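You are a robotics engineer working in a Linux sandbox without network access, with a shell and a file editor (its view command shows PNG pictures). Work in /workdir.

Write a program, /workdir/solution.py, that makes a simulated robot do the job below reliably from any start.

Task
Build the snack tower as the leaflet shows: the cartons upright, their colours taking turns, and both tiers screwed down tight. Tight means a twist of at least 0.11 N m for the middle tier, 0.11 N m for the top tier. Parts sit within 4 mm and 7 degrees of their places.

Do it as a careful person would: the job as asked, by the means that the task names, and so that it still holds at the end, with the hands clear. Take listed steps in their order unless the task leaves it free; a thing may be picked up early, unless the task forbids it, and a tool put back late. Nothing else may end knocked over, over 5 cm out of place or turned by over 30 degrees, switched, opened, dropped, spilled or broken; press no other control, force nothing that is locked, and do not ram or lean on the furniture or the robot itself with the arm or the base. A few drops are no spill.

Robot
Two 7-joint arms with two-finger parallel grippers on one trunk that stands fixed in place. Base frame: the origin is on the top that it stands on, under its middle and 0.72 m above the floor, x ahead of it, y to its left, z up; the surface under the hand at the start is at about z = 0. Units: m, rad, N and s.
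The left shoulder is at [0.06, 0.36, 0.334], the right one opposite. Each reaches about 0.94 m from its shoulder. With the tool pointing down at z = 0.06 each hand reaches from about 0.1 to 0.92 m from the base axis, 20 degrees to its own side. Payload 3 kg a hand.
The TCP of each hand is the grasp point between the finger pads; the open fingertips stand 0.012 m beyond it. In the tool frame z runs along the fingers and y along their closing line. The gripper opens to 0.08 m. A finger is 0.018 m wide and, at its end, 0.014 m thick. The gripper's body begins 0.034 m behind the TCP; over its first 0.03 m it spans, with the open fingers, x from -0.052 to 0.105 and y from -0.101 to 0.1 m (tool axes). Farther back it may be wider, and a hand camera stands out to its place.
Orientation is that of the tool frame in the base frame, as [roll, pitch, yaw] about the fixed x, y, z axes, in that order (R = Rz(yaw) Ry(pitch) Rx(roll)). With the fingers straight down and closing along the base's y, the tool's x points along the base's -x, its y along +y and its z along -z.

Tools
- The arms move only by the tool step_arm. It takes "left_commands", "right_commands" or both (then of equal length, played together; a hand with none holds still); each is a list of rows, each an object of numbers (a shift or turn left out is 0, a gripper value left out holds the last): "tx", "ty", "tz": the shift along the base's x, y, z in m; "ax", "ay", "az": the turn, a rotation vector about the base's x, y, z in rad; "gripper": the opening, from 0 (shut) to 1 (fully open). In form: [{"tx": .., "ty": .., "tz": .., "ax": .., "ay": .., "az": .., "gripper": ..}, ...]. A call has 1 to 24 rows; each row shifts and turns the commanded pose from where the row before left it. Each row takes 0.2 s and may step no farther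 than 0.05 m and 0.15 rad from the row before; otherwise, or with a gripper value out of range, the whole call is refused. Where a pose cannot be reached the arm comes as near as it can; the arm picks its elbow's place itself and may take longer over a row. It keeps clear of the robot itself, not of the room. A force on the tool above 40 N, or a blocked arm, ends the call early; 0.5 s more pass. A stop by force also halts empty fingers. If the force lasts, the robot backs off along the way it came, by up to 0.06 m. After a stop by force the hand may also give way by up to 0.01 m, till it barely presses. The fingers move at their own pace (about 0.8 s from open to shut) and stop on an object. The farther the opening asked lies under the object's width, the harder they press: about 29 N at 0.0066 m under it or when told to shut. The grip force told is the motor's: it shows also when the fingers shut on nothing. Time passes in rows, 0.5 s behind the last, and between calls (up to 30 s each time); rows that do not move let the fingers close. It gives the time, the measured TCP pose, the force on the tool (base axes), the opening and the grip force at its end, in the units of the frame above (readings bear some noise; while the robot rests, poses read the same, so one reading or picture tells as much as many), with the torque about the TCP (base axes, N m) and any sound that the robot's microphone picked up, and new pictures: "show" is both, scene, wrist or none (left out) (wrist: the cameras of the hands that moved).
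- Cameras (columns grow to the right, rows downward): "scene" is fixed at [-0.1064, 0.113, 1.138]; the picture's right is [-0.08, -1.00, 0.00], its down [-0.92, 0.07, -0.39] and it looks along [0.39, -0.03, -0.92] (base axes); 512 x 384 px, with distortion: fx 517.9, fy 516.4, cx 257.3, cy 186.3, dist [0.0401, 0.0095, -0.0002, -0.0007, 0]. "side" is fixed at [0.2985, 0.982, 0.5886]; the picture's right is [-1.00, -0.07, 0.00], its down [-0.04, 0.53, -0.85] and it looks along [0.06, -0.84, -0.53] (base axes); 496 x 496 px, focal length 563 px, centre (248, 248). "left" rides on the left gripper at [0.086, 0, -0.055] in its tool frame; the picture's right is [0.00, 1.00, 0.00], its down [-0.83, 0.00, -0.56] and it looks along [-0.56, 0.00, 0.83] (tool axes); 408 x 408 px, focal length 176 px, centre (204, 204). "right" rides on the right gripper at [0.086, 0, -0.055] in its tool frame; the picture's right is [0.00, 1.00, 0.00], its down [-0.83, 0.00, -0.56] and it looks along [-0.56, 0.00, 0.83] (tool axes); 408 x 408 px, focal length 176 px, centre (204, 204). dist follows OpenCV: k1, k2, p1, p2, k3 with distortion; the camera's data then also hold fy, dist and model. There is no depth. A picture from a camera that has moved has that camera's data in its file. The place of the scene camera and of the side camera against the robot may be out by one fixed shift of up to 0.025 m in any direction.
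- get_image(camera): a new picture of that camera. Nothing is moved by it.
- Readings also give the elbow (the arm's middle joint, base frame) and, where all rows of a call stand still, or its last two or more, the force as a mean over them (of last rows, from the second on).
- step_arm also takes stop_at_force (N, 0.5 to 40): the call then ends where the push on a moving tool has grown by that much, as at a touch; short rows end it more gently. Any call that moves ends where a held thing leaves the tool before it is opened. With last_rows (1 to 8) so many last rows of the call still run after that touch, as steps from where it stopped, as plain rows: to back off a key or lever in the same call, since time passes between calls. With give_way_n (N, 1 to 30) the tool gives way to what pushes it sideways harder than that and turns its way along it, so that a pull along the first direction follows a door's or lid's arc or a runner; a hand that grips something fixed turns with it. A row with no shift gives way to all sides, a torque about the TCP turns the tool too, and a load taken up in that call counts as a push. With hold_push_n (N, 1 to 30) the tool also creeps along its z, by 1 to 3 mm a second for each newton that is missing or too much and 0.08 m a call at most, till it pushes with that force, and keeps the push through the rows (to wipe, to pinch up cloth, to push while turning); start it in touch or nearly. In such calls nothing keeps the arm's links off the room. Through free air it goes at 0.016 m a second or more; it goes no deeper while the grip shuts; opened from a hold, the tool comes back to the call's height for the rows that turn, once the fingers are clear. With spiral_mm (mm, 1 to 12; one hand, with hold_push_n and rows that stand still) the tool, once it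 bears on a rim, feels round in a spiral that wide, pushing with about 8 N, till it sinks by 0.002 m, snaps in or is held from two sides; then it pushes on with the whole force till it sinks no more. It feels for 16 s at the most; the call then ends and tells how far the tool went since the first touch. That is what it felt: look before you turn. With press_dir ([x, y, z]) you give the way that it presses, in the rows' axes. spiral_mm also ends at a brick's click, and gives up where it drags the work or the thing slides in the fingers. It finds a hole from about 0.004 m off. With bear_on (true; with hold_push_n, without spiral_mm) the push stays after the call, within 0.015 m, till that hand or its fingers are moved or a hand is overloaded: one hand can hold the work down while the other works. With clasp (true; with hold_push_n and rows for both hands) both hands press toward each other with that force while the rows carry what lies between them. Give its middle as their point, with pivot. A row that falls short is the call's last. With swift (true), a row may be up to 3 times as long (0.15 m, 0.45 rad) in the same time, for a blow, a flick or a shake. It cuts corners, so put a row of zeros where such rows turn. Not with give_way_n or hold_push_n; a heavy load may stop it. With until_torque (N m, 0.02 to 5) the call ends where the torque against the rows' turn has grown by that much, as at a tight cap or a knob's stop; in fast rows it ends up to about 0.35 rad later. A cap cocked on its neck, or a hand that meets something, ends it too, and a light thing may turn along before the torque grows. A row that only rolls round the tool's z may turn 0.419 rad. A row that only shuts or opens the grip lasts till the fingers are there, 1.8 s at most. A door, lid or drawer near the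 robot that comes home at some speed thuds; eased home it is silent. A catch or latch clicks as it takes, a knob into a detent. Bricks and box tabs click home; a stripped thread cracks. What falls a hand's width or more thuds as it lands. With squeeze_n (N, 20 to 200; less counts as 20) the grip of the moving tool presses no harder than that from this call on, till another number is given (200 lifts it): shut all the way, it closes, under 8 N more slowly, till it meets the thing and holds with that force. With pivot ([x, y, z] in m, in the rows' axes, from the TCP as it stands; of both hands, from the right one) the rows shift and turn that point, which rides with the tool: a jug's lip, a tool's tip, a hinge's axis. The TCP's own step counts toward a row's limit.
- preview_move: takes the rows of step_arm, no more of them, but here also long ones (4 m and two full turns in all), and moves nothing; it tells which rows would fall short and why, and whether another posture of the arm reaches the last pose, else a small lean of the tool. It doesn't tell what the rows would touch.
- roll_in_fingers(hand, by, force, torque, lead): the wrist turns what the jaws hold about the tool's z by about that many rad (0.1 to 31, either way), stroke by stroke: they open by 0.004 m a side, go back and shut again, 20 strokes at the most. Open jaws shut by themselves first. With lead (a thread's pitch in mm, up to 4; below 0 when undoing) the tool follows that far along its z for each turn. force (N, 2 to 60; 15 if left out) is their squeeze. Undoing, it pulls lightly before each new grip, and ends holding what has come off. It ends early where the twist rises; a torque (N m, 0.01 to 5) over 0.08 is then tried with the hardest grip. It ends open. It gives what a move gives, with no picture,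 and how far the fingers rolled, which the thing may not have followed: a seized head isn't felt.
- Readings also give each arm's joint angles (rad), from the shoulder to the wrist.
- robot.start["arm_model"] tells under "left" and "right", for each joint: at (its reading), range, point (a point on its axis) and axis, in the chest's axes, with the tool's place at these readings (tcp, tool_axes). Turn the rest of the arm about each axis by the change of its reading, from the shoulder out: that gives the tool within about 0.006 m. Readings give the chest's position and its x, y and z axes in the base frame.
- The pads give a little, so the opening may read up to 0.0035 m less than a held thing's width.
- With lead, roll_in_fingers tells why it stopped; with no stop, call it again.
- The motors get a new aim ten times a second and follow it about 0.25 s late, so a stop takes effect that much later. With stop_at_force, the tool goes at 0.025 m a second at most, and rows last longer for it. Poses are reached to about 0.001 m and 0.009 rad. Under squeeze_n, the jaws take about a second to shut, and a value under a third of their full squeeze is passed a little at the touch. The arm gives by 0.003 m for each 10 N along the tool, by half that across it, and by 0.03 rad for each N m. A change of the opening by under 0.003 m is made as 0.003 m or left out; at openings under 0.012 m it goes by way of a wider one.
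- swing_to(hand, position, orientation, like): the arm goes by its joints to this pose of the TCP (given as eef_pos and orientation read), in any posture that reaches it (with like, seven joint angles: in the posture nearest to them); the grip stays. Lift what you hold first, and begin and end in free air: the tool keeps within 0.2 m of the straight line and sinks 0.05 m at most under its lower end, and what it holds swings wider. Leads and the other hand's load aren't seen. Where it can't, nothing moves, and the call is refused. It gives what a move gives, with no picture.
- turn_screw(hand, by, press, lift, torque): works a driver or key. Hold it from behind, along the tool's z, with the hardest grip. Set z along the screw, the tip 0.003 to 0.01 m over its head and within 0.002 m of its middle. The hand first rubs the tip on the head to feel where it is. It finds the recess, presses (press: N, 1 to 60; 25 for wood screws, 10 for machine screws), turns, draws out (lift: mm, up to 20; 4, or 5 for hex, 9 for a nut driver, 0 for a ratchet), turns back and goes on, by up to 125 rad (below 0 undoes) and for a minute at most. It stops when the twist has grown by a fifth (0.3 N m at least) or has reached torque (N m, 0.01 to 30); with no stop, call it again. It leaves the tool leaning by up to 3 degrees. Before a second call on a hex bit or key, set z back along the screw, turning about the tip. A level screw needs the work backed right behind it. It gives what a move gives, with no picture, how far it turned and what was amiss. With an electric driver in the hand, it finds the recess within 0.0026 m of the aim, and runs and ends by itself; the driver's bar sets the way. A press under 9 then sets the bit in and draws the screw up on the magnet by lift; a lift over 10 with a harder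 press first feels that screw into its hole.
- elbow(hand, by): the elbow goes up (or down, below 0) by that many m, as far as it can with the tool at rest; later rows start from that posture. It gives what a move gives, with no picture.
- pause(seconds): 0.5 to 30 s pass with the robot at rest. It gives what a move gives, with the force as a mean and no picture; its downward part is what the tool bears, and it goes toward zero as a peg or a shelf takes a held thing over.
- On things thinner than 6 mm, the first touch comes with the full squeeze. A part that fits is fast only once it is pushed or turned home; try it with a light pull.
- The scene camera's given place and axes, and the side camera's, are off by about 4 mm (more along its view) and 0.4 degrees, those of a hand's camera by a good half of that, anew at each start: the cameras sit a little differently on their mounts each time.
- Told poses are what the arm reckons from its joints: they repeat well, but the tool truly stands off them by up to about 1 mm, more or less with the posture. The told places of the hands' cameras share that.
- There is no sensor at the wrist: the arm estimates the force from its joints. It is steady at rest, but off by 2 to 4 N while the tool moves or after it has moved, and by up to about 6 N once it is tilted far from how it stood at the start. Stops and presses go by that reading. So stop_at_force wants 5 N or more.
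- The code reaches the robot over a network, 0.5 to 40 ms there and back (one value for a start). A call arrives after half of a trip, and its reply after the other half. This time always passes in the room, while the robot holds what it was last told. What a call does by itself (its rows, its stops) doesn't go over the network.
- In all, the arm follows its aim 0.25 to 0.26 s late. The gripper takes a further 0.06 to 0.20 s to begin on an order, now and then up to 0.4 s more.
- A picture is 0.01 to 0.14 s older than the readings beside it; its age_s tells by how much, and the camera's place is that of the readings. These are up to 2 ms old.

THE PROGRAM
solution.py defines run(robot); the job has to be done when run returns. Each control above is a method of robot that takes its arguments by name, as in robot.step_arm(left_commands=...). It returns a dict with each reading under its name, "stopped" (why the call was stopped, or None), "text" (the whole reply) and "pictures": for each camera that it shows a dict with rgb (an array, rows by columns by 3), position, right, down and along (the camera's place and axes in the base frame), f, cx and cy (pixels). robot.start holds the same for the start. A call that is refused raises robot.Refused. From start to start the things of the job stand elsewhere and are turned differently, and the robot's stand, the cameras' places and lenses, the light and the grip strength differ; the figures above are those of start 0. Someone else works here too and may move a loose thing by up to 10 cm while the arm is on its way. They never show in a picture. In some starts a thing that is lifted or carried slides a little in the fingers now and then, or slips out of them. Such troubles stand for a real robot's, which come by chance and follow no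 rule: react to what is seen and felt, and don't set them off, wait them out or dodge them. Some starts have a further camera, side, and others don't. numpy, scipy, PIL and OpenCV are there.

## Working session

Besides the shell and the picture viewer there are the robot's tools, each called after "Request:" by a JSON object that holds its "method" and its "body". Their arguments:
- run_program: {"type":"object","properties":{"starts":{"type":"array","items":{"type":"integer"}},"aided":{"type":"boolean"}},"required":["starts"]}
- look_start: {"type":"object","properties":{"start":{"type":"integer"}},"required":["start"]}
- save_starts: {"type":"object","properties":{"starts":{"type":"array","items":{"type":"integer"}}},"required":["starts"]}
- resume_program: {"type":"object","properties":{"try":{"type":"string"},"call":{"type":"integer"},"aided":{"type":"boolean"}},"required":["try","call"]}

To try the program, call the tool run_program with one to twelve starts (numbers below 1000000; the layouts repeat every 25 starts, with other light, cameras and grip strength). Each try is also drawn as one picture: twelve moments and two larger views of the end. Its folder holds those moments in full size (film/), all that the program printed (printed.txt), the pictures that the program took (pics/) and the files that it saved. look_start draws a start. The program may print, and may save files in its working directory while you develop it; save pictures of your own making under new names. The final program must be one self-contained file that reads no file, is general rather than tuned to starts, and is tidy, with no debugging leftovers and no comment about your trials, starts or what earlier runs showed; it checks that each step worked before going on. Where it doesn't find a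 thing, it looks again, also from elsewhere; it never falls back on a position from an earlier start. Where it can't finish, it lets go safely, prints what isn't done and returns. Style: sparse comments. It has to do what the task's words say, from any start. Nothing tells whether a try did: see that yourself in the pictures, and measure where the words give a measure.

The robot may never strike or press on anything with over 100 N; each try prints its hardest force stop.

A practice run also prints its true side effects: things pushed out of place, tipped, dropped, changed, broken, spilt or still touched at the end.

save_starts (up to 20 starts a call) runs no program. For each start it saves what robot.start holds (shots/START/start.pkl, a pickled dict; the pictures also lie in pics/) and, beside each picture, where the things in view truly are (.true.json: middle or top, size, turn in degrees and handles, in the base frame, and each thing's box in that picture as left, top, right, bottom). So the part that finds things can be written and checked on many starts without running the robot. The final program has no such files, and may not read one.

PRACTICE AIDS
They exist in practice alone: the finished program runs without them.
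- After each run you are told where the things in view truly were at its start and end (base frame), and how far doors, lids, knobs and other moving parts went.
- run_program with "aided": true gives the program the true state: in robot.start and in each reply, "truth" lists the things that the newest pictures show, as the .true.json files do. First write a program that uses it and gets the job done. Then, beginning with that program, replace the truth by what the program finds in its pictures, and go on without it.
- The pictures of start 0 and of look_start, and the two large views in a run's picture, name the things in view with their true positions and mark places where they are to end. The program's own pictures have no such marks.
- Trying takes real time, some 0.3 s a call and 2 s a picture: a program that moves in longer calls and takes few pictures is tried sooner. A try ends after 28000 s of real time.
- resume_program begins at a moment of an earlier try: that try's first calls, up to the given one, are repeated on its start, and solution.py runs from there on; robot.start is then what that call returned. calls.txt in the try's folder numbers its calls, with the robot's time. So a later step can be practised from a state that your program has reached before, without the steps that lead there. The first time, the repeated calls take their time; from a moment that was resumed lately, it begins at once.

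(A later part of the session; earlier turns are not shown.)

```bash
cd /workdir; cat src/s7_scene.py
```

```text
# ---------------------------------------------------------------- the scene and what to do next

COUNTS = {'base': 1, 'hoop': 1, 'middle': 1, 'top': 1, 'holder': 1, 'parts board': 1, 'carton board': 1,
          'leaflet': 1, 'teal': 3, 'red': 3, 'pink': 2, 'yellow': 2, 'lollipop': 3, 'side table': 1}
# The parts of a step, what carries them, their seats on it, and how far above a seat they enter and are let go.
Step = namedtuple('Step', 'kinds carrier seats entry release')
STEPS = (Step(('red', 'teal'), 'base', raised(BASE_POCKETS, BIG[2] / 2), POCKET_DEPTH, 0.0),
         Step(('hoop',), 'base', around(6) @ at(z=0.032) @ rz(np.pi), 0.076, 0.0745),
         Step(('middle',), 'base', at(z=[BASE_SEAT]), SCREW, 0.0045),
         Step(('pink', 'yellow'), 'middle', raised(MIDDLE_POCKETS, SMALL[2] / 2), POCKET_DEPTH, 0.0),
         Step(('top',), 'middle', at(z=[MIDDLE_SEAT]), SCREW, 0.0045),
         Step(('lollipop',), 'top', raised(HOLES, STICK - HOLE_DEPTH), HOLE_DEPTH, 0.007))
STEP_OF = {kind: step for step in STEPS for kind in step.kinds}
FLOORS = {'base': 0.0, 'middle': BASE_SEAT, 'top': BASE_SEAT + MIDDLE_SEAT}


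def merged(things):
    """One shape of several things, in the frame of the first."""
    shape, edges, count = Shape(things[0].shape.solids), [], 0
    for thing in things:
        T, e = inv(things[0].T) @ thing.T, thing.shape.edges.copy()
        e['p'], e['owner'] = apply(T, e['p']), e['owner'] + count
        for name in ('tangent', 'a', 'b'):
            e[name] = e[name] @ axes(T).T
        edges.append(e)
        count += len(thing.shape.solids)
    shape.solids, shape.edges = moved(solids_of(things), inv(things[0].T)), np.concatenate(edges)
    shape.radius = norm(shape.edges['p']).max() + HEAD
    return shape


class Scene:
    def __init__(self):
        self.things, self.far_edge = [], None
        self.mishaps, self.dead_ends, self.tried = [], [], []

    def of(self, *kinds):
        return [thing for thing in self.things if thing.kind in kinds]

    def tower(self):
        return self.of('base') + [thing for thing in self.things if thing.seated]

    def shut_in(self):
        """The parts that a tier keeps in their places."""
        floors = [STEP_OF[tier.kind].carrier for tier in self.of(*TIERS) if tier.seated]
        return [thing for thing in self.of('hoop', *CARTONS) if thing.seated and STEP_OF[thing.kind].carrier in floors]

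    def loose(self, kinds=STEP_OF):
        return [thing for thing in self.of(*kinds) if not thing.seated and not thing.doubted]

    def in_doubt(self):
        return [thing for thing in self.things if thing.doubted]

    def missing(self):
        counts = {kind: count - sum(not thing.doubted for thing in self.of(kind)) for kind, count in COUNTS.items()}
        return {kind: count for kind, count in counts.items() if count}

    def undone(self, kind):
        return COUNTS[kind] - sum(thing.seated and thing.tight for thing in self.of(kind))

    def step(self):
        return next((step for step in STEPS if any(map(self.undone, step.kinds))), None)

    def due(self):
        kinds = self.step().kinds if self.step() else ()
        return [thing for thing in self.of(*kinds) if not (thing.seated and thing.tight)]

    def start_afresh(self):
        self.mishaps, self.dead_ends = [], []
        for thing in self.things:
            thing.times_set_aside = 0
        for thing in self.due():
            thing.lose()

    def solids(self, *without):
        return solids_of([thing for thing in self.things if thing not in without and not thing.doubted])

    def left_edge(self):
        if self.of('side table'):
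            return self.of('side table')[0].T[1, 3]
        ys = [thing.T[1, 3] for thing in self.things]
        return (max(ys) + min(ys) + TABLE_WIDTH) / 2

    def obstacles(self, *without):
        """What a hand has to keep clear of; lollipops in their holes give way a little."""
        things = [grown(thing.solids, -0.003 * (thing.seated and thing.kind == 'lollipop'))
                  for thing in self.things if thing not in without]
        return join(room_solids(self.far_edge, self.left_edge()), *things)

    def outlying(self, T):
        """How far a pose is beyond the part of the table that the hands reach well."""
        x, y = T[0, 3], self.left_edge() - T[1, 3]
        return max(0.16 - x, 0, x - self.far_edge + 0.12) + max(0.08 - y, 0, y - TABLE_WIDTH + 0.12)

    def ground(self, points):
        height = np.zeros(points.shape[:-1])
        for board in self.of('parts board', 'carton board'):
            local = np.abs((points - pos(board.T)) @ axes(board.T))
            height = np.maximum(height, BOARD * (local < board.shape.solids['half'][0])[..., :2].all(-1))
        return height

    # Keeping up with the pictures

    def candidates(self, kind, wanted, views):
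        others, height = self.solids(), 0.07 * (1 + sum(thing.kind in FLOORS for thing in self.tower()))
        if kind in CARTONS or kind == 'lollipop':
            return find_painted(kind, wanted, views, others, max(height, 0.14), self.free_seats(kind))
        if kind == 'hoop':
            return [find_hoop(views, others, self.free_seats(kind))]
        return [(find_round if kind in FLOORS else find_straight)(kind, views, others)]

    def find_missing(self, views, held=None):
        if len(self.tower()) > 1 and any(thing.doubted and thing.kind in FLOORS for thing in self.tower()):
            self.find_tower(views, outline_matches('base', views, join(), 0, [0], count=1)[0] @ around(60))
        for kind, wanted in self.missing().items():
            for thing in self.candidates(kind, wanted, views):
                if thing.quality > (0.45 if thing.shape.radius < 0.15 else 0.25):
                    self.add(thing)
        for thing in [thing for kind in STEP_OF for thing in self.loose([kind]) if thing is not held]:
            self.read_print(thing)
            self.try_seat(thing)

    def add(self, thing):
        """Takes in a thing that was found, in place of the nearest one of its kind that was in doubt."""
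        stale = [old for old in self.of(thing.kind) if old.doubted]
        if old := min(stale, key=lambda old: norm(pos(old.T - thing.T)), default=None):
            self.things.remove(old)
            thing.times_set_aside = old.times_set_aside
            if norm(pos(old.T - thing.T)) < 0.005:
                thing.false_alarms, thing.turned, thing.tight = old.false_alarms + 1, old.turned, old.tight
            for board in self.of('parts board') * (thing.kind == 'holder'):
                T = level(thing.T) @ inv(level(old.T)) @ board.T
                board.T = fit_pose(board.shape, T, thing.views, self.solids(board), (6, 4, 2.5), weight=LEVEL)[0]
        self.things.append(thing)

    def read_print(self, thing):
        if thing.kind in CARTONS:
            evidence = print_evidence(thing, thing.views, self.solids(thing)) + thing.right_way_up
            thing.T, thing.right_way_up = thing.T @ ry(np.pi * (evidence < 0)), min(abs(evidence), 0.15)

    def find_tower(self, views, guesses):
        tower = self.tower()
        shape, others = merged(tower), self.solids(*tower)
        views = best_views(views, pos(guesses[0]), 3)
        T = max((fit_pose(shape, T, views, others, (4, 2), weight=LEVEL) for T in guesses), key=lambda fit: fit[1])[0]
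        T, quality = fit_pose(shape, T, views, others, weight=LEVEL)
        if quality > 0.45:
            self.set_pose(tower[0], T)
            for thing in tower:
                thing.doubted, thing.views = False, list(views)

    def settle_tier(self, tier, view):
        """Finds how a tier and the tower under it are turned after the screwing."""
        seat = STEP_OF[tier.kind].seats[0]
        tier.seated, tier.views, tier.T = False, [view], self.carrier(tier.kind).T @ seat
        self.find_tower([view], self.of('base')[0].T @ rz(np.arange(-40, 11, 5) * DEG))
        for _ in range(2):
            tier.T = with_best_heading(tier)
            self.refine(tier, view)
        tier.seated, tier.T = True, placed(level(tier.T), pos(self.carrier(tier.kind).T @ seat))
        tier.tight = tier.tight and not tier.doubted

    def check(self, view, *without):
        """Doubts the things that a new view should show but doesn't."""
        for thing in self.things:
            lost = thing.doubted and not thing.views
            out_of_range = thing.shape.radius > 0.15 or norm(pos(thing.T - view.T)) > 0.38
            if lost or out_of_range or thing in (*without, *self.shut_in()):
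                continue
            others = solids_of([other for other in self.things if other is not thing])
            if edge_count(view, thing, others) > 0.2 * len(thing.shape.edges):
                quality = quality_at(thing.shape, thing.T, view, others)
                in_shade = (thing.seated and not thing.doubted
                            and outline_share(thing.shape, thing.T, view, others) > 0.18)
                thing.false_alarms += thing.doubted and quality >= 0.55
                thing.doubted = quality < (0.55 if thing.doubted else 0.3 / 2 ** thing.false_alarms) and not in_shade
                thing.views = thing.views[-5:] + [view] * (quality > 0.45)

    def shows_tower(self, view):
        tower = self.tower()
        return quality_at(merged(tower), tower[0].T, view, self.solids(*tower)) > 0.27

    def resting_poses(self, thing, views):
        """A thing's pose put down on what is close under it; at a board's edge that is either of two levels."""
        main, ray = thing.solids[:1 + (thing.kind in FLOORS)], unit(pos(thing.T - views[-1].T))
        floors = np.unique(self.ground(pos(thing.T) + 0.008 * around(4)[:, :3, 0]))
        gaps = (main['T'][:, 2, 3] - extent(main, UP[None, None])[:, 0]).min() - floors
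        gap = min([*gaps] + [off[2] for off in pos(thing.T - self.free_seats(thing.kind)) if norm(off) < 0.008],
                  key=abs)
        if len(gaps) > 1 and len(views) > 2 and abs(gap) < 0.005 and ray[2] < -0.5:
            return at(*np.outer(ray / ray[2], -gaps)) @ thing.T
        return [raised(thing.T, -gap)] if abs(gap) < 0.0035 else []

    def stick_down(self, T):
        """A lying lollipop's pose with its stick on the ground, if it is nearly so."""
        along = np.linspace(0.025, STICK, 9)
        stick = apply(T, np.outer(-along, UP))
        angle = ((stick[:, 2] - self.ground(stick) - 0.0018) / along).min()
        return nudged(T, np.r_[0, 0, 0, angle * unit(cross(T[:3, 2], UP))]) if abs(angle) < 0.14 and lean(T) > 1 else T

    def refine(self, thing, view=None):
        """Fits a thing to its views, to the latest alone if it has shifted since the others."""
        def fit(views, windows):
            if thing in self.tower():
                prior = raised(thing.T, FLOORS[thing.kind] - thing.T[2, 3])
                return fit_pose(thing.shape, thing.T, views, others, windows, prior, LEVEL)
            poses, spin = self.resting_poses(thing, views), 0.05
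            if thing.kind == 'lollipop':
                poses, spin = map(self.stick_down, poses), (0.012, 0.012, 0.05)
            fits = [fit_pose(thing.shape, T, views, others, windows, T, spread_of((0.02, 0.02, 0.0005), spin))
                    for T in poses]
            fits = fits or [fit_pose(thing.shape, thing.T, views, others, windows, thing.T, spread_of(0.005, 0.1))]
            return max(fits, key=lambda found: found[1])

        others = self.solids(thing)
        if view:
            shown, facing = edge_count(view, thing, others), edge_count(view, thing, join())
            if shown < max(20, 0.07 * len(thing.shape.edges)):
                return
            T, quality = fit([view], (7, 4, 2.5, 1.5))
            if shown < 0.7 * facing and 0.15 < quality < 0.55:
                return
            least = 0.53 if thing.kind == 'lollipop' and lean(T) > 1 and not thing.false_alarms else 0.4
            thing.doubted = quality < least and not (thing.seated and self.shows_tower(view))
            if quality < least:
                return
            thing.views = [old for old in thing.views if old is not view][-3:] + [view]
            if differ(T, thing.T, 0.0025, 0.08):
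                common = fit(thing.views, (4, 2.5, 1.5))[0]
                if fit_pose(thing.shape, common, [view], others, (1.5,),
                            weight=spread_of(0.0003, 0.005))[1] > quality - 0.07:
                    T = common
                else:
                    thing.views = [view]
            self.set_pose(thing, T)
        T, thing.quality = fit(thing.views, (2.5, 1.5, 1.5))
        self.set_pose(thing, T)
        if thing.kind == 'hoop':
            thing.T = with_best_heading(thing)

    def set_pose(self, thing, T):
        if thing in self.tower():
            shift = raised(level(T), FLOORS[thing.kind] - T[2, 3]) @ inv(thing.T)
            for part in self.tower():
                part.T = shift @ part.T
        else:
            thing.T = level(T) if thing.kind not in CARTONS and lean(T) < 2 * DEG else T

    # Seats

    def carrier(self, kind):
        return self.of(STEP_OF[kind].carrier)[0]

    def free_seats(self, kind):
        """The seats that a kind of part may take next: colours take turns, and the bow goes before a red carton."""
        step = STEP_OF.get(kind)
        if not step or not any(thing.kind == step.carrier for thing in self.tower()):
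            return np.zeros((0, 4, 4))
        seats = self.carrier(kind).T @ step.seats
        free = np.ones(len(seats), bool)
        for thing in self.tower():
            apart = np.arange(len(seats)) - norm(pos(seats @ at(y=-0.06 * (kind == 'hoop')) - thing.T)).argmin()
            if thing.kind in step.kinds:
                free &= (apart != 0) & ((kind not in CARTONS) | (apart % 2 == (thing.kind != kind)))
            if (kind, thing.kind) == ('hoop', 'red'):
                free &= apart % 2 == 0
        return seats[free]

    def try_seat(self, thing):
        for seat in self.free_seats(thing.kind):
            error = inv(seat) @ thing.T
            turned = thing.kind in CARTONS and abs(error[1, 0]) > 0.11
            high = error[2, 3] - 0.005 * (thing.kind in TIERS)
            shift, slant = (0.007, 15 * DEG) if thing.kind == 'lollipop' else (0.0045, 6 * DEG)
            if norm(pos(error)[:2]) < shift and -0.008 < high < 0.004 and lean(error) < slant and not turned:
                sway = at(*pos(error)[:2] * (thing.kind == 'lollipop'))
                thing.seated, thing.T = True, seat @ sway @ rz(heading(error) * (thing.kind not in CARTONS))

    # Choosing a move

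    def station(self, thing, grasps, poses, plays, costs=0.0, without=()):
        if thing.kind == 'hoop' and plays is PUT_PLAY:
            grasps = np.array([squared_up(grasp) for grasp in grasps])
        return Station(thing.kind, grasps, poses, self.obstacles(thing, *without), plays, costs, self.mishaps)

    def source(self, thing, T=None, without=()):
< truncated lines 289-332 >
...adius = np.min([norm((spots - pos(T))[:, :2]) for T in SHOULDER.values()], 0)
        costs = 15 * (0.09 - room) + norm(spots - pos(thing.T)) + 10 * np.maximum(0.33 - radius, 0)
        costs, chosen = costs + 50 * (room < 0.005), []
        for k in np.argsort(costs):
            if len(chosen) < count and (norm(spots[chosen] - spots[k]) > 0.09).all():
                chosen.append(k)
        return spots[chosen], np.where(costs < 50, costs, np.inf)[chosen]

    def rests(self, thing, grasps, upright=False):
        """A station of poses at free spots; lying ones cost more where the hand can't lean over their top end."""
        stances = [np.eye(4)]
        if thing.kind in CARTONS:
            stances += [] if upright else list(rx(np.pi / 2) @ around(4))
            stances = [raised(T, np.abs(T[2, :3]) @ CARTONS[thing.kind] / 2) for T in stances]
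        if thing.kind == 'lollipop':
            rolls = rz(np.arctan2(thing.T[2, 1], -thing.T[2, 0])) @ around(36 if len(grasps) < 3 else 1)
            stances = [at(0.02, 0, HEAD + drop) @ ry(82.2 * DEG) @ roll for drop in (0, 0.003) for roll in rolls]
        spots, costs = self.free_spots(thing)
        poses = (at(*spots.T)[:, None, None] @ around(12)[:, None] @ np.array(stances)).reshape(-1, 4, 4)
        leaning = at(*pos(poses).T) @ rz(pointing(poses)) @ at(0.03, 0, 0.03) @ ry(0.8) @ DOWN
        hemmed_in = clearance(moved(join(SHUT_HAND[6:], ball((0, 0, -0.24), 0.1)), leaning),
                              self.obstacles(thing)) < 0.003
        reach = np.min([np.abs(norm(pos(leaning @ inv(FLANGE) - T)) - 0.5) for T in SHOULDER.values()], 0)
        costs = np.repeat(costs, 12 * len(stances))
        costs = costs + (lean(poses) > 1) * (3 + 4 * hemmed_in + 15 * np.maximum(reach - 0.1, 0))
        return self.station(thing, grasps, poses, PUT_PLAY, costs[:, None])

    def aside(self, thing, source):
        """A move to a free spot, if possible to one from which the thing can go on toward its seat."""
        target, moves = self.rests(thing, source.grasps), []
        while len(moves) < 6 and (move := best_move(thing, source, target)):
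            onward = self.source(thing, move.end.T)
            if STEP_OF[thing.kind] is not self.step() or self.to_seat(thing, onward, 4.5):
                return move
            moves.append((move, onward))
            target.ban(move.end.T)
        for move, onward in moves:
            if best_move(thing, onward, self.rests(thing, onward.grasps, upright=True)):
                return move
        return moves[0][0] if moves else None

    def turn(self, carton):
        """Fingers set askew round a carton, which turn it to suit the hand as they shut."""
        found, grasps = [], GRASPS[carton.kind]
        for T, angle in itertools.product(alike(carton.kind, carton.T), np.array([12, -12, 24, -24, 34, -34]) * DEG):
            tools = T @ grasps['T']
            about = at(*pos(tools).T) @ rz(angle) @ at(*-pos(tools).T)
            askew = grasps.copy()
            askew['T'] = inv(carton.T) @ about @ tools
            askew['spare'], askew['cost'] = 0.039 * abs(angle), grasps['cost'] + abs(angle)
            fingers = hand_at(askew['T'], askew['width'] + askew['spare'] + 2 * PUSH_PLAY[0])
            room = clearance(moved(carton.shape.solids, raised(inv(about) @ T, 0.002)), self.obstacles(carton))
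            found.append(askew[(np.abs(tools[:, 2, 1]) < 0.2) & (room > -0.003)
                               & (clearance(fingers, carton.shape.solids) > 0.002)])
        station = self.station(carton, np.concatenate(found), carton.T[None], PUSH_PLAY)
        move = best_move(carton, station, station, 9) if len(station.grasps) else None
        return move and move._replace(purpose='turn')

    def way_to_room(self, thing):
        """Places round a thing, and from each how far it would have to slide to where a hand fits over it."""
        reach, solids = np.arange(-50, 51) * 0.005, join(self.obstacles(thing), *FOOT.values())
        shifts = at(*mesh(reach, reach))
        free = clearance(moved(thing.solids[:1], raised(shifts, 0.002)), solids, 0.001) > -0.003
        places, source = pos(shifts @ thing.T), self.source(thing)
        tools = (source.poses[:, None] @ source.grasps['T']).reshape(-1, 4, 4)
        grasps = np.tile(source.grasps, len(source.poses))
        off_shoulders = np.all([norm(places - pos(T)) > 0.39 for T in SHOULDER.values()], 0)
        tried = free & (np.arange(len(free)) % 8 == 0) & off_shoulders
        left = np.full(len(free), 0.4)
        for k in np.argsort(grasps['cost'] + 100 * grasps['spare'] + 10 * tools[:, 2, 2] - 100 * tools[:, 2, 3])[:8]:
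            hands = hand_at(shifts[tried] @ tools[k], np.full(tried.sum(), grasps['width'][k] + 0.008))
            left[np.flatnonzero(tried)[clearance(hands, solids, 0.003) > 0.002]] = 0
        steps = -0.005 * np.hypot(*np.mgrid[-1:2, -1:2])
        for _ in range(80):
            left = np.where(free, ndimage.grey_erosion(left.reshape(len(reach), -1), structure=steps).ravel(), 0.4)
        return places[free], left[free]

    def push(self, thing, most=25):
        """A straight push with shut fingers to where the thing is easier to grasp, or on the way there."""
        best, lengths = Move(thing, None, None, most), np.arange(1, 21) * 0.01
        places, left = self.way_to_room(thing)
        fans = (rz(pointing(thing.T)) @ around(24))[:, None] @ rz(np.array([0, 3, -3, 6, -6]) * DEG)
        for fan in fans[5:20] if thing.kind == 'lollipop' else fans:
            poses = fan[:, None] @ at(lengths) @ inv(fan)[:, None] @ thing.T
            room = np.array([clearance(moved(thing.shape.solids[:1], raised(T, 0.002)), self.obstacles(thing))
                             for T in poses])
            runs = np.cumprod(room > -np.minimum(0.05 * lengths, 0.003) - 0.001, 1).sum(1)
            way, poses = fan[runs.argmax()], poses[runs.argmax()]
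            stops = [k for k in (2, 4, 7, 11, 15, 19) if k < runs.max()]
            pushers = pusher_poses(thing, way, self.ground(pos(thing.T))) if stops else []
            source = len(pushers) and self.station(thing, pushers, thing.T[None], PUSH_PLAY)
            if not source or not best_move(thing, source, source):
                continue
            for k in stops:
                move = best_move(thing, source, self.station(thing, pushers, poses[k:k + 1], PUSH_PLAY),
                                 best.cost - 15 * lengths[k])
                space = move and source.spaces[HANDS.index(move.end.hand)]
                if move and space.line(move.start.q, move.end.tool, SHUT_HAND) is not None:
                    cost = move.cost + 15 * lengths[k] + 60 * max(self.outlying(poses[k]) - self.outlying(thing.T), 0)
                    cost += sum(1.5 * np.exp(-(norm(pos(poses[k] - T)) / 0.04) ** 2) for T in self.dead_ends)
                    further = left[norm(places - pos(poses[k])).argmin()]
                    cost += min(self.grasp_cost(thing, poses[k], most=min(7, best.cost - cost)), 8 + 30 * further)
                    best = min(best, move._replace(cost=cost, purpose='push'), key=lambda move: move.cost)
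        return best if best.start else None

    def roll(self, lollipop):
        """A stroke over the head that rolls it round the stick's end, toward where it is easier to grasp."""
        T, best = lollipop.T, Move(lollipop, None, None, 30)
        end = at(*pos(T @ at(z=-STICK)))
        for sense in (1, -1):
            way = rz(pointing(T) + sense * 96 * DEG)
            poses, to_go = end @ rz(sense * 0.11 * np.arange(1, 15)) @ inv(end) @ T, np.inf
            room = clearance(moved(lollipop.shape.solids[:1], raised(poses, 0.003)), self.obstacles(lollipop))
            for k, rolled in enumerate(poses[np.minimum.accumulate(room) > -0.001][1::2]):
                lying = raised(rolled, self.ground(pos(rolled)) + HEAD - rolled[2, 3])
                to_go = min(to_go, 1.5 * k + self.grasp_cost(lollipop, lying, most=min(7, to_go - 1.5 * k)))
            for slant in np.array([0, 15, -15, 30, -30, 40, 52]) * DEG:
                rollers, extra = roller_poses(T, way @ ry(slant)), to_go + 4 * abs(slant)
                strokes = at(*pos(way @ ry(slant / 2) @ at([0, 0.03])).T)
                ends = [self.station(lollipop, rollers, stroke @ T[None], PUSH_PLAY) for stroke in strokes]
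                if move := best_move(lollipop, *ends, best.cost - extra):
                    best = move._replace(cost=move.cost + extra, purpose='roll')
        return best if best.start else None

    def drag(self, carton):
        """A stroke that presses on a lying carton and draws it toward the freest side."""
        solids, top = join(self.obstacles(carton), *FOOT.values()), extent(carton.solids, UP[None, None])[0, 0]
        probes = moved(ball((0.05, 0, 0.15), 0), at(*pos(carton.T)) @ around(12))
        way = around(12)[np.argmax(clearance(probes, solids[1:], 0.3) - [self.outlying(T) for T in probes['T'][:, 0]])]
        rim = nearest_in(carton.solids, pos(carton.T)[None] + 0.04 * way[:3, 0])[0] - pos(carton.T)
        pressers = presser_poses(carton, pos(carton.T) + rim - 0.006 * unit(rim) + top * UP)
        ends = [self.station(carton, pressers, at(*length * way[:3, 0]) @ carton.T[None], PUSH_PLAY)
                for length in (0, 0.045)]
        move = best_move(carton, *ends, 9) if top < 0.013 else None
        return move and move._replace(purpose='roll')

    def way_out(self, lollipop):
        """A frame on the ground under a lollipop's stick, its x across the stick and toward the freer side."""
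        T, spot = lollipop.T, pos(lollipop.T @ at(z=-0.032))
        ways = at(*spot[:2], self.ground(spot)) @ rz(pointing(T) + np.array([100, -100]) * DEG)
        return ways[clearance(moved(ball((0.05, 0, 0.05), 0), ways),
                              join(self.obstacles(lollipop), *FOOT.values()), 0.1).argmax()]

    def rake(self, lollipop):
        """A move that sets another lollipop's stick behind this one's, where the fingers can't get."""
        over, beside = mesh(np.arange(0, 46, 15) * DEG, np.arange(-30, 31, 15) * DEG)
        poses = alike('lollipop',
                      self.way_out(lollipop) @ at(-0.008 - 0.01 * over, 0, 0.002) @ ry(over) @ rx(beside) @ at(z=STICK))
        moves = []
        for other in [other for other in self.of('lollipop') if other is not lollipop]:
            source = self.source(other)
            blocked_poses = clearance(moved(other.shape.solids, raised(poses, 0.002)), self.solids(other)) < 0.001
            costs = np.where(blocked_poses[:, None] | unsure(source.grasps),
                             np.inf, lean(poses)[:, None] + 2 * other.seated)
            target = self.station(other, source.grasps, poses, PUT_PLAY, costs)
            moves.append(best_move(other, source, target, checks=6000))
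        move = min(filter(None, moves), key=lambda move: move.cost, default=None)
        return move and move._replace(purpose='rake', stroke=0.055 * self.way_out(lollipop)[:3, 0])

    def burden(self, thing):
        """How much of the other loose things lies or leans on this one."""
        others = [other for other in self.loose() if other is not thing]
        covered = clearance(moved(thing.shape.solids, raised(thing.T, np.array([0.01, 0.03]))),
                            solids_of(others)).min() < -0.003
        slanted = [other for other in others if other.kind in CARTONS and np.abs(other.T[2, :3]).max() < 0.99]
        return 9 * covered + 2 * (clearance(thing.solids[None], solids_of(slanted))[0] < 0.003)

    def next_move(self):
        due = sorted(self.due(), key=self.burden)
        if due[0].seated:
            return self.regrip(due[0])
        sources = {thing: self.source(thing) for thing in due}
        moves = [self.to_seat(thing, sources[thing]) for thing in due]
        best = min(filter(None, moves), default=None,
                   key=lambda move: move.cost + self.burden(move.thing) - 1.5 * (lean(move.thing.T) > 0.5))
        if best and best.cost + self.burden(best.thing) < 6.5:
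            return best
        for thing in due:
            if self.burden(thing) < 9 and np.isfinite(self.grasp_cost(thing)) and thing.times_set_aside < 2:
                if move := self.aside(thing, sources[thing]):
                    return move
        if best and (best.cost < 11 or np.isfinite(self.grasp_cost(best.thing))):
            return best
        return next(filter(None, map(self.make_room, due)), best)

    def least_tried(self, thing, *means):
        """A move by the first of some means that gives one, beginning with those used least where the thing lies."""
        used = [name for name, T in self.tried if norm(pos(T - thing.T)) < 0.012]
        for plan in sorted(means, key=lambda plan: used.count(plan.__name__)):
            if move := plan(thing):
                self.tried.append((plan.__name__, thing.T))
                return move
        return None

    def make_room(self, thing):
        """A move that frees a thing: of a neighbour if one is in the way, else of the thing where it lies."""
        def clear_away(others):
            return next(filter(None, (self.aside(other, self.source(other)) for other in others)), None)

        def awkward_pick(_):
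            return np.isfinite(self.grasp_cost(thing, most=10)) and clear_away([thing])

        def push_clear(_):
            return self.push(thing, most=10)

        hemmed_in = self.burden(thing) >= 9 or not np.isfinite(self.grasp_cost(thing))
        around_it = thing.solids if hemmed_in else solids_of(self.tower())
        gaps = {other: clearance(around_it[None], other.solids, 0.1)[0] for other in self.loose() if other is not thing}
        near = [other for other in sorted(gaps, key=gaps.get) if gaps[other] < 0.1 and other.times_set_aside < 3]
        move, rolls = None, thing.kind == 'lollipop' and thing.T[2, 3] < 0.04
        if np.isfinite(self.grasp_cost(thing, without=near)):
            move = clear_away(sorted(near, key=lambda other: np.isinf(self.grasp_cost(thing, without=[other]))))
        if hemmed_in and rolls:
            move = move or self.least_tried(thing, self.roll, awkward_pick, push_clear, self.rake, self.push)
        if hemmed_in:
            move = move or clear_away(other for other in near if gaps[other] < 0.02)
            move = move or thing.kind in CARTONS and self.turn(thing)
        if hemmed_in and not move:
            push = self.push(thing)
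            if not push or push.cost > 10:
                move = clear_away(near)
            if thing.kind in CARTONS and (not push or self.outlying(push.end.T) > self.outlying(thing.T)):
                move = move or self.drag(thing)
            elif thing.kind in CARTONS and push.cost > 15:
                move = move or self.least_tried(thing, self.drag, self.push)
            move = move or push
        return move or clear_away([thing]) or (rolls and not hemmed_in and self.rake(thing))
```

```bash
cd /workdir; cat src/s9_job.py
```

```text
# ---------------------------------------------------------------- the job

# Places over the table (x, y, z, yaw and tilt in degrees) from which both hands take their first look.
SURVEY = {'left': [(0.36, 0.52, 0.25, -25, 15), (0.48, 0.45, 0.27, -100, 15), (0.46, 0.27, 0.27, -170, 8),
                   (0.38, 0.33, 0.25, -85, 25), (0.32, 0.17, 0.25, 0, 17), (0.45, 0.10, 0.27, 70, 17)],
          'right': [(0.33, -0.02, 0.25, 20, 15), (0.46, -0.10, 0.27, 95, 15), (0.45, -0.22, 0.27, 165, 5),
                    (0.42, -0.28, 0.27, 90, 0), (0.39, -0.30, 0.25, 5, 17), (0.36, -0.31, 0.23, -60, 25)]}
# How freely things other than cartons turn about the tool's axes between the pads.
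SWAY = {'hoop': (0.05, 0.08, 0.03), 'middle': (0.02, 0.1, 0.2), 'top': (0.02, 0.1, 0.2)}
# The hoop's way over the cartons, far side first: its middle's shift from the hand, its rise and its dip.
HOOKING = ((0.016, 0.03, 12), (0.016, 0, 12), (0.004, 0, 12), (0, 0, 5), (0, -0.006, 3))
THREAD_TURN, TWIST = 6 * np.pi, 0.3
SLIPPED = 'left the tool'
MOST_MOVES, MOST_SECONDS = 260, 4000
NAMES = {**{kind: f'{kind} carton' for kind in CARTONS}, **{kind: f'{kind} tier (screwed tight)' for kind in TIERS}}


class Job:
    def __init__(self, robot):
        self.arms, self.scene = Arms(robot), Scene()
        self.hand, self.aim = 'left', None
        self.held = self.hold = self.settled_hold = self.grasp = None
        self.misses, self.bumped = 0, False

    # Moving

    def carried(self, hand):
        load = moved(self.held.shape.solids, self.hold) if self.held and hand == self.hand else join()
        return join(hand_at(np.eye(4), self.arms.width(hand)), load)

    def space(self, hand):
        return Space(hand, self.scene.obstacles(self.held), self.arms.q(OTHER[hand]))

    def hop(self, q):
        """Swings to a posture close by or, if that would touch something, goes straight to its pose."""
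        hand, ends = self.hand, np.array([self.arms.q(self.hand), q])
        space, carried = self.space(hand), self.carried(hand)
        if space.swings(*ends, carried, space.room(ends, carried, 0.002).min() - 0.002):
            self.arms.swing(hand, q)
        else:
            self.arms.arrive(hand, tool_at(hand, q),
                             self.arms.step({hand: tool_at(hand, q)}, 0.005, 0.05, stop_at_force=14))

    def route(self, hand, q):
        space = self.space(hand)
        if space.room(self.arms.q(hand)[None], self.carried(hand))[0] < 0.002:
            self.back_off(space)
        way = space.route(self.arms.q(hand), q, self.carried(hand))
        try:
            if way is None:
                raise Refusal('no free way')
            for via in way:
                self.arms.swing(hand, via)
        except Refusal:
            self.back_off(space)
            raise

    def back_off(self, space):
        """Moves a hand a little way up, to the side on which there is most room, if that leaves it any."""
        def room(T):
            return space.room(eased(hand, self.arms.q(hand), T)[None], self.carried(hand), 0.08)[0]

        hand, shifts = space.hand, 0.04 * UP + 0.03 * np.vstack([0 * UP, around(6)[:, :3, 0]])
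        tool = self.arms.tool(hand)
        goal = max(at(*shifts.T) @ tool, key=room)
        if room(goal) > min(room(tool), 0.01) and goal[2, 3] < 0.55:
            self.arms.step({hand: goal}, 0.005, stop_at_force=20)

    def park(self, hand):
        q = self.arms.q(hand)
        if np.abs(q - PARKED)[:6].max() > 0.15:
            self.route(hand, np.r_[PARKED[:6], np.clip(q[6], -1.8, 0.3)])

    def travel(self, hand, q):
        try:
            self.park(OTHER[hand])
        except Refusal:
            self.park(hand)
            self.park(OTHER[hand])
        self.hand = hand
        self.route(hand, q)

    def travel_to_any(self, options):
        for hand, q in itertools.islice(options, 4):
            with contextlib.suppress(Refusal):
                self.travel(hand, q)
                break

    def descend(self, visit, T):
        """Goes down to a pose close to a visit's, slowly enough to stop at a touch."""
        arms, hand, above = self.arms, self.hand, self.arms.tool(self.hand)
        path = follow(hand, visit.q, T)
        q = eased(hand, visit.q, T) if path is None else path[-1]
        if follow(hand, arms.q(hand), T) is not None:
            if stopped := arms.step({hand: T}, 0.005, 0.05, stop_at_force=14):
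                arms.step({hand: above}, 0.012)
                raise Setback(stopped)
        if np.abs(arms.q(hand) - q).max() > 0.25 or differ(arms.tool(hand), T, 0.003, 0.03):
            self.hop(q)

    def let_go(self, visit):
        self.arms.grip(self.hand, visit.opening)
        self.held = None
        self.arms.step({self.hand: self.arms.tool(self.hand) @ visit.back}, 0.012)
        rolled = (self.arms.q(self.hand) - visit.q)[6] * (visit.kind in TIERS)
        self.hop(np.r_[visit.empty_hover[:6], visit.empty_hover[6] + rolled])

    # Looking

    def survey(self):
        shots = {hand: [] for hand in HANDS}
        for places in zip(*SURVEY.values()):
            goals = [at(x, y, z) @ rz(yaw * DEG) @ ry(tilt * DEG) @ DOWN for x, y, z, yaw, tilt in places]
            self.arms.step(dict(zip(SURVEY, goals)), 0.08, 0.25, swift=True)
            for hand in HANDS:
                shots[hand].append(self.arms.picture(hand))
        views = {hand: [view for _, view in shots[hand]] for hand in HANDS}
        every = views['left'] + views['right']
        for hand in HANDS:
            self.calibrate(hand, camera_skew([picture for picture, _ in shots[hand]], self.arms.width(hand)),
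                           views[hand])
        self.scene.find_missing(every)
        small = [thing for thing in self.scene.things if thing.shape.radius < 0.15]
        for hand in HANDS * 2:
            self.calibrate(hand, inv(MOUNT) @ camera_twist(small, views[hand]) @ MOUNT @ self.arms.skew[hand],
                           views[hand])
        for thing in small:
            if not thing.seated:
                self.scene.refine(thing)
        self.scene.things = [thing for thing in self.scene.things if thing.quality > 0.55 or thing not in small]
        self.scene.find_missing(every)
        self.scene.far_edge = find_wall(every, self.scene.solids())
        with contextlib.suppress(Setback):
            self.park('right')
            self.search(every, 9)

    def calibrate(self, hand, skew, views):
        self.arms.skew[hand] = skew
        for view in views:
            view.T = view.tool @ MOUNT @ skew

    def look(self, target=None, hand=None):
        """Takes a picture, checks the scene against it and measures the held thing and a target."""
        view = self.arms.picture(hand or self.hand)[1]
        if self.held:
            self.held.T = self.arms.tool(self.hand) @ self.hold
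            if self.held.kind != 'lollipop':
                self.measure_hold(view)
                view.blockers = join(view.blockers, grown(self.held.solids, 0.002))
        if target:
            self.scene.refine(target, view)
        self.scene.check(view, self.held, target)
        return view

    def expect_no_change(self, changed=False):
        if changed or self.scene.in_doubt():
            raise Setback('things are not where they were')

    def look_at(self, points, weights, views):
        hands = [self.hand] if self.held else [self.hand, OTHER[self.hand]]
        carried = {hand: self.carried(hand) for hand in hands}
        self.travel_to_any(outlooks(self.scene.obstacles(self.held), carried, points, weights, views))
        return self.look()

    def search(self, views, most):
        """Looks from ever other places, first where things were last, till none is missing."""
        scene = self.scene
        table = np.stack(mesh(np.arange(0.12, 0.66, 0.06),
                              scene.left_edge() - np.arange(0.03, TABLE_WIDTH, 0.06), [0.02]), 1)
        for _ in range(most):
            if not scene.missing():
                break
            lost = np.array([pos(raised(thing.T, 0.01)) for thing in scene.things if thing.doubted]).reshape(-1, 3)
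            near = np.exp(-0.5 * (norm((table[:, None] - lost)[..., :2]) / 0.08) ** 2).sum(1)
            views = views + [self.look_at(np.vstack([table, lost]), np.r_[near + 0.01, np.full(len(lost), 5)], views)]
            if len(views) >= 3:
                scene.find_missing(views, self.held)
            if len(lost) and not scene.in_doubt():
                break
        scene.things = [thing for thing in scene.things
                        if not thing.doubted or thing.seated or thing.kind not in STEP_OF]
        for thing in scene.in_doubt():
            thing.doubted, thing.false_alarms = False, thing.false_alarms + 1

    def measure_hold(self, view):
        """Finds how the thing sits in the fingers: as it did, unless the picture clearly shows it slid."""
        def fit(shape, T, shift, spin):
            to_base = np.kron(np.eye(2), axes(view.tool))
            weight = to_base @ spread_of((shift, 0.0005, shift), np.minimum(spin, sway)) @ to_base.T
            return fit_pose(shape, T, [view], others, (6, 4, 2.5, 1.5)[2 * (shift < 0.001):], T, weight) + (shape,)

        def merit(found):
            if thing.kind not in CARTONS:
                return found[1]
            slide = inv(view.tool) @ found[0] @ inv(self.settled_hold)
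            unlikely = 10 * norm(pos(slide)) + lean(slide) / 4 + (found[1] < 0.3)
            return outline_share(shape, found[0], view, others) - unlikely

        thing, others, before = self.held, self.scene.solids(self.held), view.tool @ self.settled_hold
        sway = SWAY.get(thing.kind, (0.01, 0.1, 0.015))
        shapes = [thing.shape]
        if thing.kind == 'hoop':
            shapes = [squashed(thing.shape, inv(self.settled_hold), share) for share in np.linspace(0.68, 1, 21)]
        T, quality, shape = max((fit(shape, before, 0.0007, 0.02) for shape in shapes), key=lambda found: found[1])
        guesses = [T, view.tool @ self.hold]
        if quality < (0.7 if thing.kind in CARTONS else 0.55):
            x, z, pitch = mesh([-0.006, 0, 0.006], [-0.006, 0, 0.006, 0.012], np.arange(-36, 37, 9) * DEG)
            guesses += list(view.tool @ at(x, 0, z) @ ry(pitch) @ self.settled_hold)
        slid = max((fit(shape, guess, 0.003, 0.2) for guess in guesses), key=merit)
        if slid[1] > 0.38 and merit(slid) > merit((T, quality)) + 0.09:
            T, quality = slid[:2]
            self.settled_hold = inv(view.tool) @ T
        thing.T, thing.quality = T if quality > 0.25 else before, quality
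        self.hold = inv(view.tool) @ thing.T
        if thing.kind == 'hoop' and quality < 0.35:
            self.lose_held()
            raise Setback('the hoop is not in the hand')

    def lose_held(self):
        thing, self.held = self.held, None
        thing.lose(pos(self.arms.tool(self.hand) @ self.hold) * (1, 1, 0) + 0.02 * UP - pos(thing.T))

    # Handling

    def approach(self, thing, visit):
        """Brings the open fingers round a thing, looking twice on the way; gives the pose aimed at."""
        planned, self.aim = thing.T, (visit.hand, visit.tool)

        def aim():
            self.look(thing)
            self.expect_no_change(differ(thing.T, planned, 0.005, 0.12))
            spin = rz(offset(thing.T, planned)[5] * (thing.kind in CARTONS or thing.kind == 'lollipop'))
            T = at(*pos(thing.T)) @ spin @ at(*-pos(planned)) @ visit.tool
            if clearance(hand_at(T[None], [visit.opening]), self.scene.obstacles(thing))[0] < 0:
                raise Setback('no room for the fingers')
            return T

        self.travel(visit.hand, visit.empty_hover)
        self.arms.grip(self.hand, visit.opening)
        self.descend(visit, aim() @ visit.back)
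        T = aim()
        for _ in range(2):
            if self.arms.feel(self.hand, T @ visit.back, T) < 0.003:
                return T
        self.let_go(visit)
        thing.doubted = True
        raise Setback('the fingers met something')

    def close_on(self, thing, visit):
        gap = HOOP_GAP * (thing.kind == 'hoop')
        self.arms.grip(self.hand, gap, squeeze=200 if gap else 20)
        width = max(visit.grasp['width'], gap)
        if not max(width - 0.005, 0.001) < self.arms.width(self.hand) < width + 0.003 + visit.grasp['spare']:
            thing.doubted, thing.seated = True, False
            self.let_go(visit)
            raise Setback('the grasp missed')

    def pick(self, move):
        thing, visit, grasp = move.thing, move.start, move.start.grasp.copy()
        grasp['T'], thing.seated = inv(thing.T) @ visit.tool, False
        T = self.approach(thing, visit)
        if thing.kind == 'lollipop' and grasp['width'] < HEAD:
            # The fingertips go right down to the ground, or they would ride over the thin stick.
            self.arms.step({self.hand: raised(T, -0.0018)}, 0.001, stop_at_force=6)
        self.close_on(thing, visit)
        tool = self.arms.tool(self.hand)
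        self.held, self.grasp, self.misses = thing, squared_up(grasp) if thing.kind == 'hoop' else grasp, 0
        self.hold = self.settled_hold = at(*pos(inv(tool) @ T) * (1, 0, 1)) @ inv(self.grasp['T'])
        if thing.kind == 'hoop':
            tool = dipped(raised(tool, 0.001), tool, thing.T, -CANT)
            self.arms.step({self.hand: tool}, 0.01, 0.03)
        if stopped := self.arms.step({self.hand: visit.up @ tool}, 0.01):
            raise Setback(stopped)
        self.hop(visit.laden_hover)
        self.look()

    def plan_put(self):
        grasps = np.array([self.grasp, self.grasp])
        grasps['T'][0], grasps['cost'] = inv(self.hold), (0, 1)
        source = InHand(self.hand, grasps[:2 - differ(self.hold @ self.grasp['T'], np.eye(4), 0.003, 0.1)])
        return self.scene.to_seat(self.held, source, 7 - self.misses ** 2 / 7) or self.scene.aside(self.held, source)

    def put(self, move):
        thing, visit, step = move.thing, move.end, STEP_OF[move.thing.kind]
        carrier = self.scene.carrier(thing.kind) if move.purpose == 'seat' else None
        planned, self.aim = carrier and carrier.T, (visit.hand, visit.tool)
        trial = rz(2.4 * self.misses)[:3, 0] * 0.0005 * max(self.misses - 1, 0)

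        def aim():
            self.look(carrier)
            goal = carrier.T @ inv(planned) @ visit.T if carrier else visit.T
            if thing.kind not in CARTONS:
                goal = goal @ rz(heading(inv(goal) @ visit.tool @ self.hold))
            self.expect_no_change(differ(goal @ inv(self.hold), visit.tool, 0.007, 0.17))
            return at(*trial) @ raised(goal, 0.0007) @ inv(self.hold)

        self.travel(self.hand, visit.laden_hover)
        self.descend(visit, raised(aim(), visit.lift))
        entry = (step.entry - step.release if carrier else 0) + 0.005
        T = aim()
        if carrier and thing.kind == 'hoop':
            self.hook(T @ self.hold)
        elif not self.arms.step({self.hand: raised(T, entry)}, 0.006):
            self.arms.feel(self.hand, raised(T, entry), T)
        self.look()
        short = max((thing.T - visit.T)[2, 3], (self.arms.tool(self.hand) - T)[2, 3] * (thing.kind != 'hoop'))
        if short > 0.0045 or lean(inv(visit.T) @ thing.T) > 0.17:
            self.misses += 1
            if carrier or self.misses < 10:
                self.arms.step({self.hand: raised(T, visit.lift)}, 0.01)
                raise Setback('it did not go in')
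        if carrier and thing.kind in TIERS:
            self.held, thing.seated = None, True
            return self.screw(thing, visit)
        thing.T = raised(placed(thing.T, pos(T @ self.hold)),
                         visit.T[2, 3] - (T @ self.hold)[2, 3] - (step.release if carrier else 0))
        thing.views, thing.times_set_aside = [], thing.times_set_aside + (not carrier)
        thing.T = level(thing.T) if carrier else thing.T
        self.let_go(visit)
        return self.confirm_seat(thing, self.hand) if carrier else self.look(thing)

    def watch(self, visit, hole):
        """Holds a lollipop well above a hole and measures with the other hand's camera how it hangs there."""
        def look():
            arms.call('pause', seconds=0.5)
            seen = self.look(hand=watcher)
            self.expect_no_change()
            return seen

        arms, hand, watcher = self.arms, self.hand, OTHER[self.hand]
        high = eased(hand, visit.q, raised(visit.tool, hole[2] + STICK + 0.074 - visit.T[2, 3]))
        shown = raised(tool_at(hand, high), -0.012)
        arm = arm_solids(hand, np.array([visit.q, high, visit.laden_hover]), hand_at(np.eye(4), visit.opening))
        marks = np.vstack([hole + 0.002 * UP, apply(shown @ self.hold, np.outer([-STICK, -0.035, -HEAD], UP))])
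        self.travel(hand, visit.laden_hover)
        arms.grip(watcher, 0.08)
        views, backgrounds = [], []
        for post in watch_postures(watcher, self.scene.obstacles(self.held), arm, marks):
            self.hop(visit.laden_hover)
            try:
                self.route(watcher, post)
            except Refusal:
                continue
            background = look()
            self.hop(high)
            arms.step({hand: shown}, 0.006)
            if centre_on_hole(view := look(), hole):
                view.T = shown @ inv(arms.tool(hand)) @ view.T
                views, backgrounds = views + [view], backgrounds + [background]
        if len(views) < 2:
            self.scene.carrier('lollipop').doubted = True
            raise Refusal('the hole is not seen from two sides')
        found = fit_held_lollipop(shown @ self.hold, views, backgrounds)
        if found.quality < 0.8:
            raise Setback('the stick is not to be seen')
        self.hold = inv(shown) @ found.T

    def plant(self, move):
        arms, hand = self.arms, self.hand
        lollipop, visit, depth = move.thing, move.end, HOLE_DEPTH - STEP_OF['lollipop'].release
        self.aim, self.misses = (hand, visit.tool), self.misses + 1
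        self.watch(visit, pos(raised(visit.T, depth - STICK)))
        T = visit.T @ rz(heading(inv(visit.T) @ visit.tool @ self.hold)) @ inv(self.hold)
        if differ(T, visit.tool, 0.007, 0.2):
            raise Setback('it hangs otherwise than thought')
        self.descend(visit, raised(T, visit.lift))
        for height in (0.008, 0.005, 0.003):
            arms.step({hand: raised(T, depth + height)}, 0.005, 0.05)
        if arms.feel(hand, raised(T, depth), T) > 0.005:
            arms.step({hand: raised(T, visit.lift)}, 0.008)
            raise Setback('the stick did not go in')
        lollipop.T, lollipop.views = raised(T @ self.hold, depth - HOLE_DEPTH), []
        self.let_go(visit)
        self.confirm_seat(lollipop, OTHER[hand])

    def confirm_seat(self, thing, hand):
        """Looks at a thing that was let go over its seat; the hoop, and what isn't seen there, is sought afresh."""
        if thing.kind != 'hoop':
            view = self.look(thing, hand)
            if thing.kind in CARTONS and thing.quality < 0.68 and not thing.doubted:
                self.scene.refine(thing, self.look_at(pos(raised(thing.T, 0.025))[None], np.ones(1), [view]))
            if not thing.doubted:
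                self.scene.try_seat(thing)
        if not thing.seated:
            thing.lose()

    def hook(self, goal):
        far = unit(pos(goal - goal @ inv(self.hold)) * (1, 1, 0))
        for shift, rise, dip in HOOKING:
            T = at(*shift * far + rise * UP) @ dipped(goal, goal @ inv(self.hold), goal, dip * DEG) @ inv(self.hold)
            stopped = self.arms.step({self.hand: T}, 0.005, 0.05, stop_at_force=8)
            if stopped and SLIPPED not in stopped:
                break

    def screw(self, tier, visit):
        """Turns a gripped tier down in strokes till it resists with the full twist."""
        arms, hand, sense = self.arms, self.hand, SENSE[self.hand][6]
        first, last = np.sort(np.array([LOWEST[6], HIGHEST[6]]) * sense) + (0.3, -0.3)
        down, holds = pos(self.scene.carrier(tier.kind).T @ STEP_OF[tier.kind].seats[0] @ visit.grasp['T']), 0
        for _ in range(14):
            if last - arms.q(hand)[6] * sense < 0.5:
                tool, back = arms.tool(hand), (arms.q(hand)[6] * sense - first) // (np.pi / 6) * np.pi / 6
                arms.grip(hand, visit.grasp['width'] + 0.014)
                arms.play(hand, [{'az': back / 13}] * 13)
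                arms.step({hand: at(*down[:2], tool[2, 3]) @ rz(heading(tool @ DOWN) + back) @ DOWN}, 0.01)
                self.close_on(tier, visit)
            before, brisk = arms.q(hand)[6] * sense, tier.turned < THREAD_TURN - 2.5
            arc = min(last - before, THREAD_TURN - 2 - tier.turned if brisk else 2.4)
            count = int(arc / (0.4 if brisk else 0.11)) + 1
            stopped = arms.play(hand, [{'az': -arc / count}] * count, hold_push_n=4, until_torque=TWIST)
            tier.turned += arms.q(hand)[6] * sense - before
            holds = holds + 1 if 'torque' in str(stopped) else 0
            if holds == 2:
                tier.tight = tier.turned > THREAD_TURN - 4 or arms.tool(hand)[2, 3] < down[2] + 0.0015
                if tier.tight:
                    break
                # Resistance before the thread's end: ease the tier back so that it rights itself.
                arms.play(hand, [{'az': 0.1}] * 3)
                holds = 0
        self.let_go(visit)
        self.scene.settle_tier(tier, arms.picture(hand)[1])

    def tighten(self, move):
        self.approach(move.thing, move.start)
        self.close_on(move.thing, move.start)
        self.screw(move.thing, move.start)

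    def push(self, move):
        T = self.approach(move.thing, move.start)
        way = pos(move.end.T - move.start.T)
        left = self.arms.feel(self.hand, T, at(*way + 0.004 * unit(way)) @ T, 10)
        self.scene.dead_ends.append(move.start.T)
        move.thing.lose(way - left * unit(way))
        self.arms.step({self.hand: at(*-0.004 * unit(way)) @ self.arms.tool(self.hand)}, 0.01)
        self.let_go(move.end if left < norm(way) / 2 else move.start)

    def turn(self, move):
        self.approach(move.thing, move.start)
        self.arms.grip(self.hand, 0)
        move.thing.lose()
        self.let_go(move.start)

    def roll(self, move):
        T, way = self.approach(move.thing, move.start), pos(move.end.T - move.start.T)
        self.arms.feel(self.hand, T, raised(T, -0.006))
        self.arms.play(self.hand, [{'tz': -0.0015}] + [row(way / 12)] * 12, stop_at_force=20)
        move.thing.lose(way / 2)
        self.arms.step({self.hand: raised(self.arms.tool(self.hand), 0.006)}, 0.003)
        self.let_go(move.end)

    def rake(self, move):
        arms, hand, visit = self.arms, move.end.hand, move.end
        self.pick(move)
        self.travel(hand, visit.laden_hover)
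        self.look()
        self.expect_no_change()
        T, stroke = visit.T @ inv(self.hold), at(*move.stroke)
        self.descend(visit, raised(T, visit.lift))
        arms.feel(hand, raised(T, visit.lift), T)
        arms.feel(hand, T, stroke @ T)
        arms.step({hand: raised(arms.tool(hand), visit.lift)}, 0.01)
        for thing in self.scene.loose():
            thing.doubted = thing is not self.held and norm(pos(thing.T - visit.T)) < 0.15

    def set_down(self):
        """Lowers the held thing, however it hangs, till it touches, if possible at a free spot, and lets go."""
        arms, hand = self.arms, self.hand
        options = [(min(cost, 9) + awkwardness(q), q) for spot, cost in zip(*self.scene.free_spots(self.held))
                   for T in at(*spot + 0.2 * UP) @ around(8) @ DOWN @ at(*-pos(self.hold)[:2])
                   for q in postures(hand, T)[:1]]
        self.travel_to_any((hand, q) for _, q in sorted(options, key=lambda option: option[0]))
        tool = arms.tool(hand)
        arms.feel(hand, tool, raised(tool, 0.025 - tool[2, 3]))
        arms.grip(hand, arms.width(hand) + 0.015)
        self.lose_held()
        arms.step({hand: tool}, 0.02)

    def advance(self):
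        """Does the next piece of work; tells whether there was any that could be done."""
        scene = self.scene
        if scene.in_doubt() or self.bumped:
            self.bumped = False
            self.search([], 9)
            return True
        if self.held:
            move = self.plan_put()
            if not move:
                self.set_down()
            elif (move.purpose, move.thing.kind) == ('seat', 'lollipop'):
                self.plant(move)
            else:
                self.put(move)
            return True
        if not (scene.due() and scene.of('base')):
            self.search([], 14)
        move = scene.due() and scene.of('base') and scene.next_move()
        if move:
            (self.pick if move.purpose in ('seat', 'aside') else getattr(self, move.purpose))(move)
            # Should the same have to be done again, it is better done otherwise.
            scene.mishaps += [self.aim] * (move.purpose != 'seat')
        return bool(move)

    def build(self):
        scene, stalls = self.scene, 0
        self.survey()
        for _ in range(MOST_MOVES):
            if stalls > 3 or self.arms.reading['time_s'] > MOST_SECONDS or not (scene.step() or scene.in_doubt()):
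                break
            try:
                if not self.advance():
                    stalls += 1
                    scene.start_afresh()
            except Setback as setback:
                self.recover(setback)

    def recover(self, setback):
        scene, slipped = self.scene, SLIPPED in str(setback)
        self.bumped = str(setback).startswith('stopped') and not slipped
        if self.aim:
            scene.mishaps += [self.aim] * (3 if self.bumped or isinstance(setback, Refusal) else 1)
        if self.held and (slipped or self.arms.width(self.hand) < 0.5 * self.grasp['width']):
            self.lose_held()
        for thing in scene.loose([*CARTONS, 'lollipop']) * (not self.held):
            scene.try_seat(thing)
        if self.bumped:
            for thing in scene.loose():
                thing.doubted = thing is not self.held and norm(pos(thing.T - self.arms.tool(self.hand))[:2]) < 0.22

    def finish(self):
        with contextlib.suppress(Setback):
            if self.held:
                self.set_down()
        for hand in (self.hand, OTHER[self.hand]):
            with contextlib.suppress(Setback):
                self.park(hand)
        left = [f'{self.scene.undone(kind)} x {NAMES.get(kind, kind)}' for kind in STEP_OF if self.scene.undone(kind)]
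        print('Not done: ' + ', '.join(left) if left else 'The snack tower is built.')


def run(robot):
    job = Job(robot)
    try:
        job.build()
    except Exception as error:
        print(f'The work had to stop: {error!r}')
    job.finish()
```

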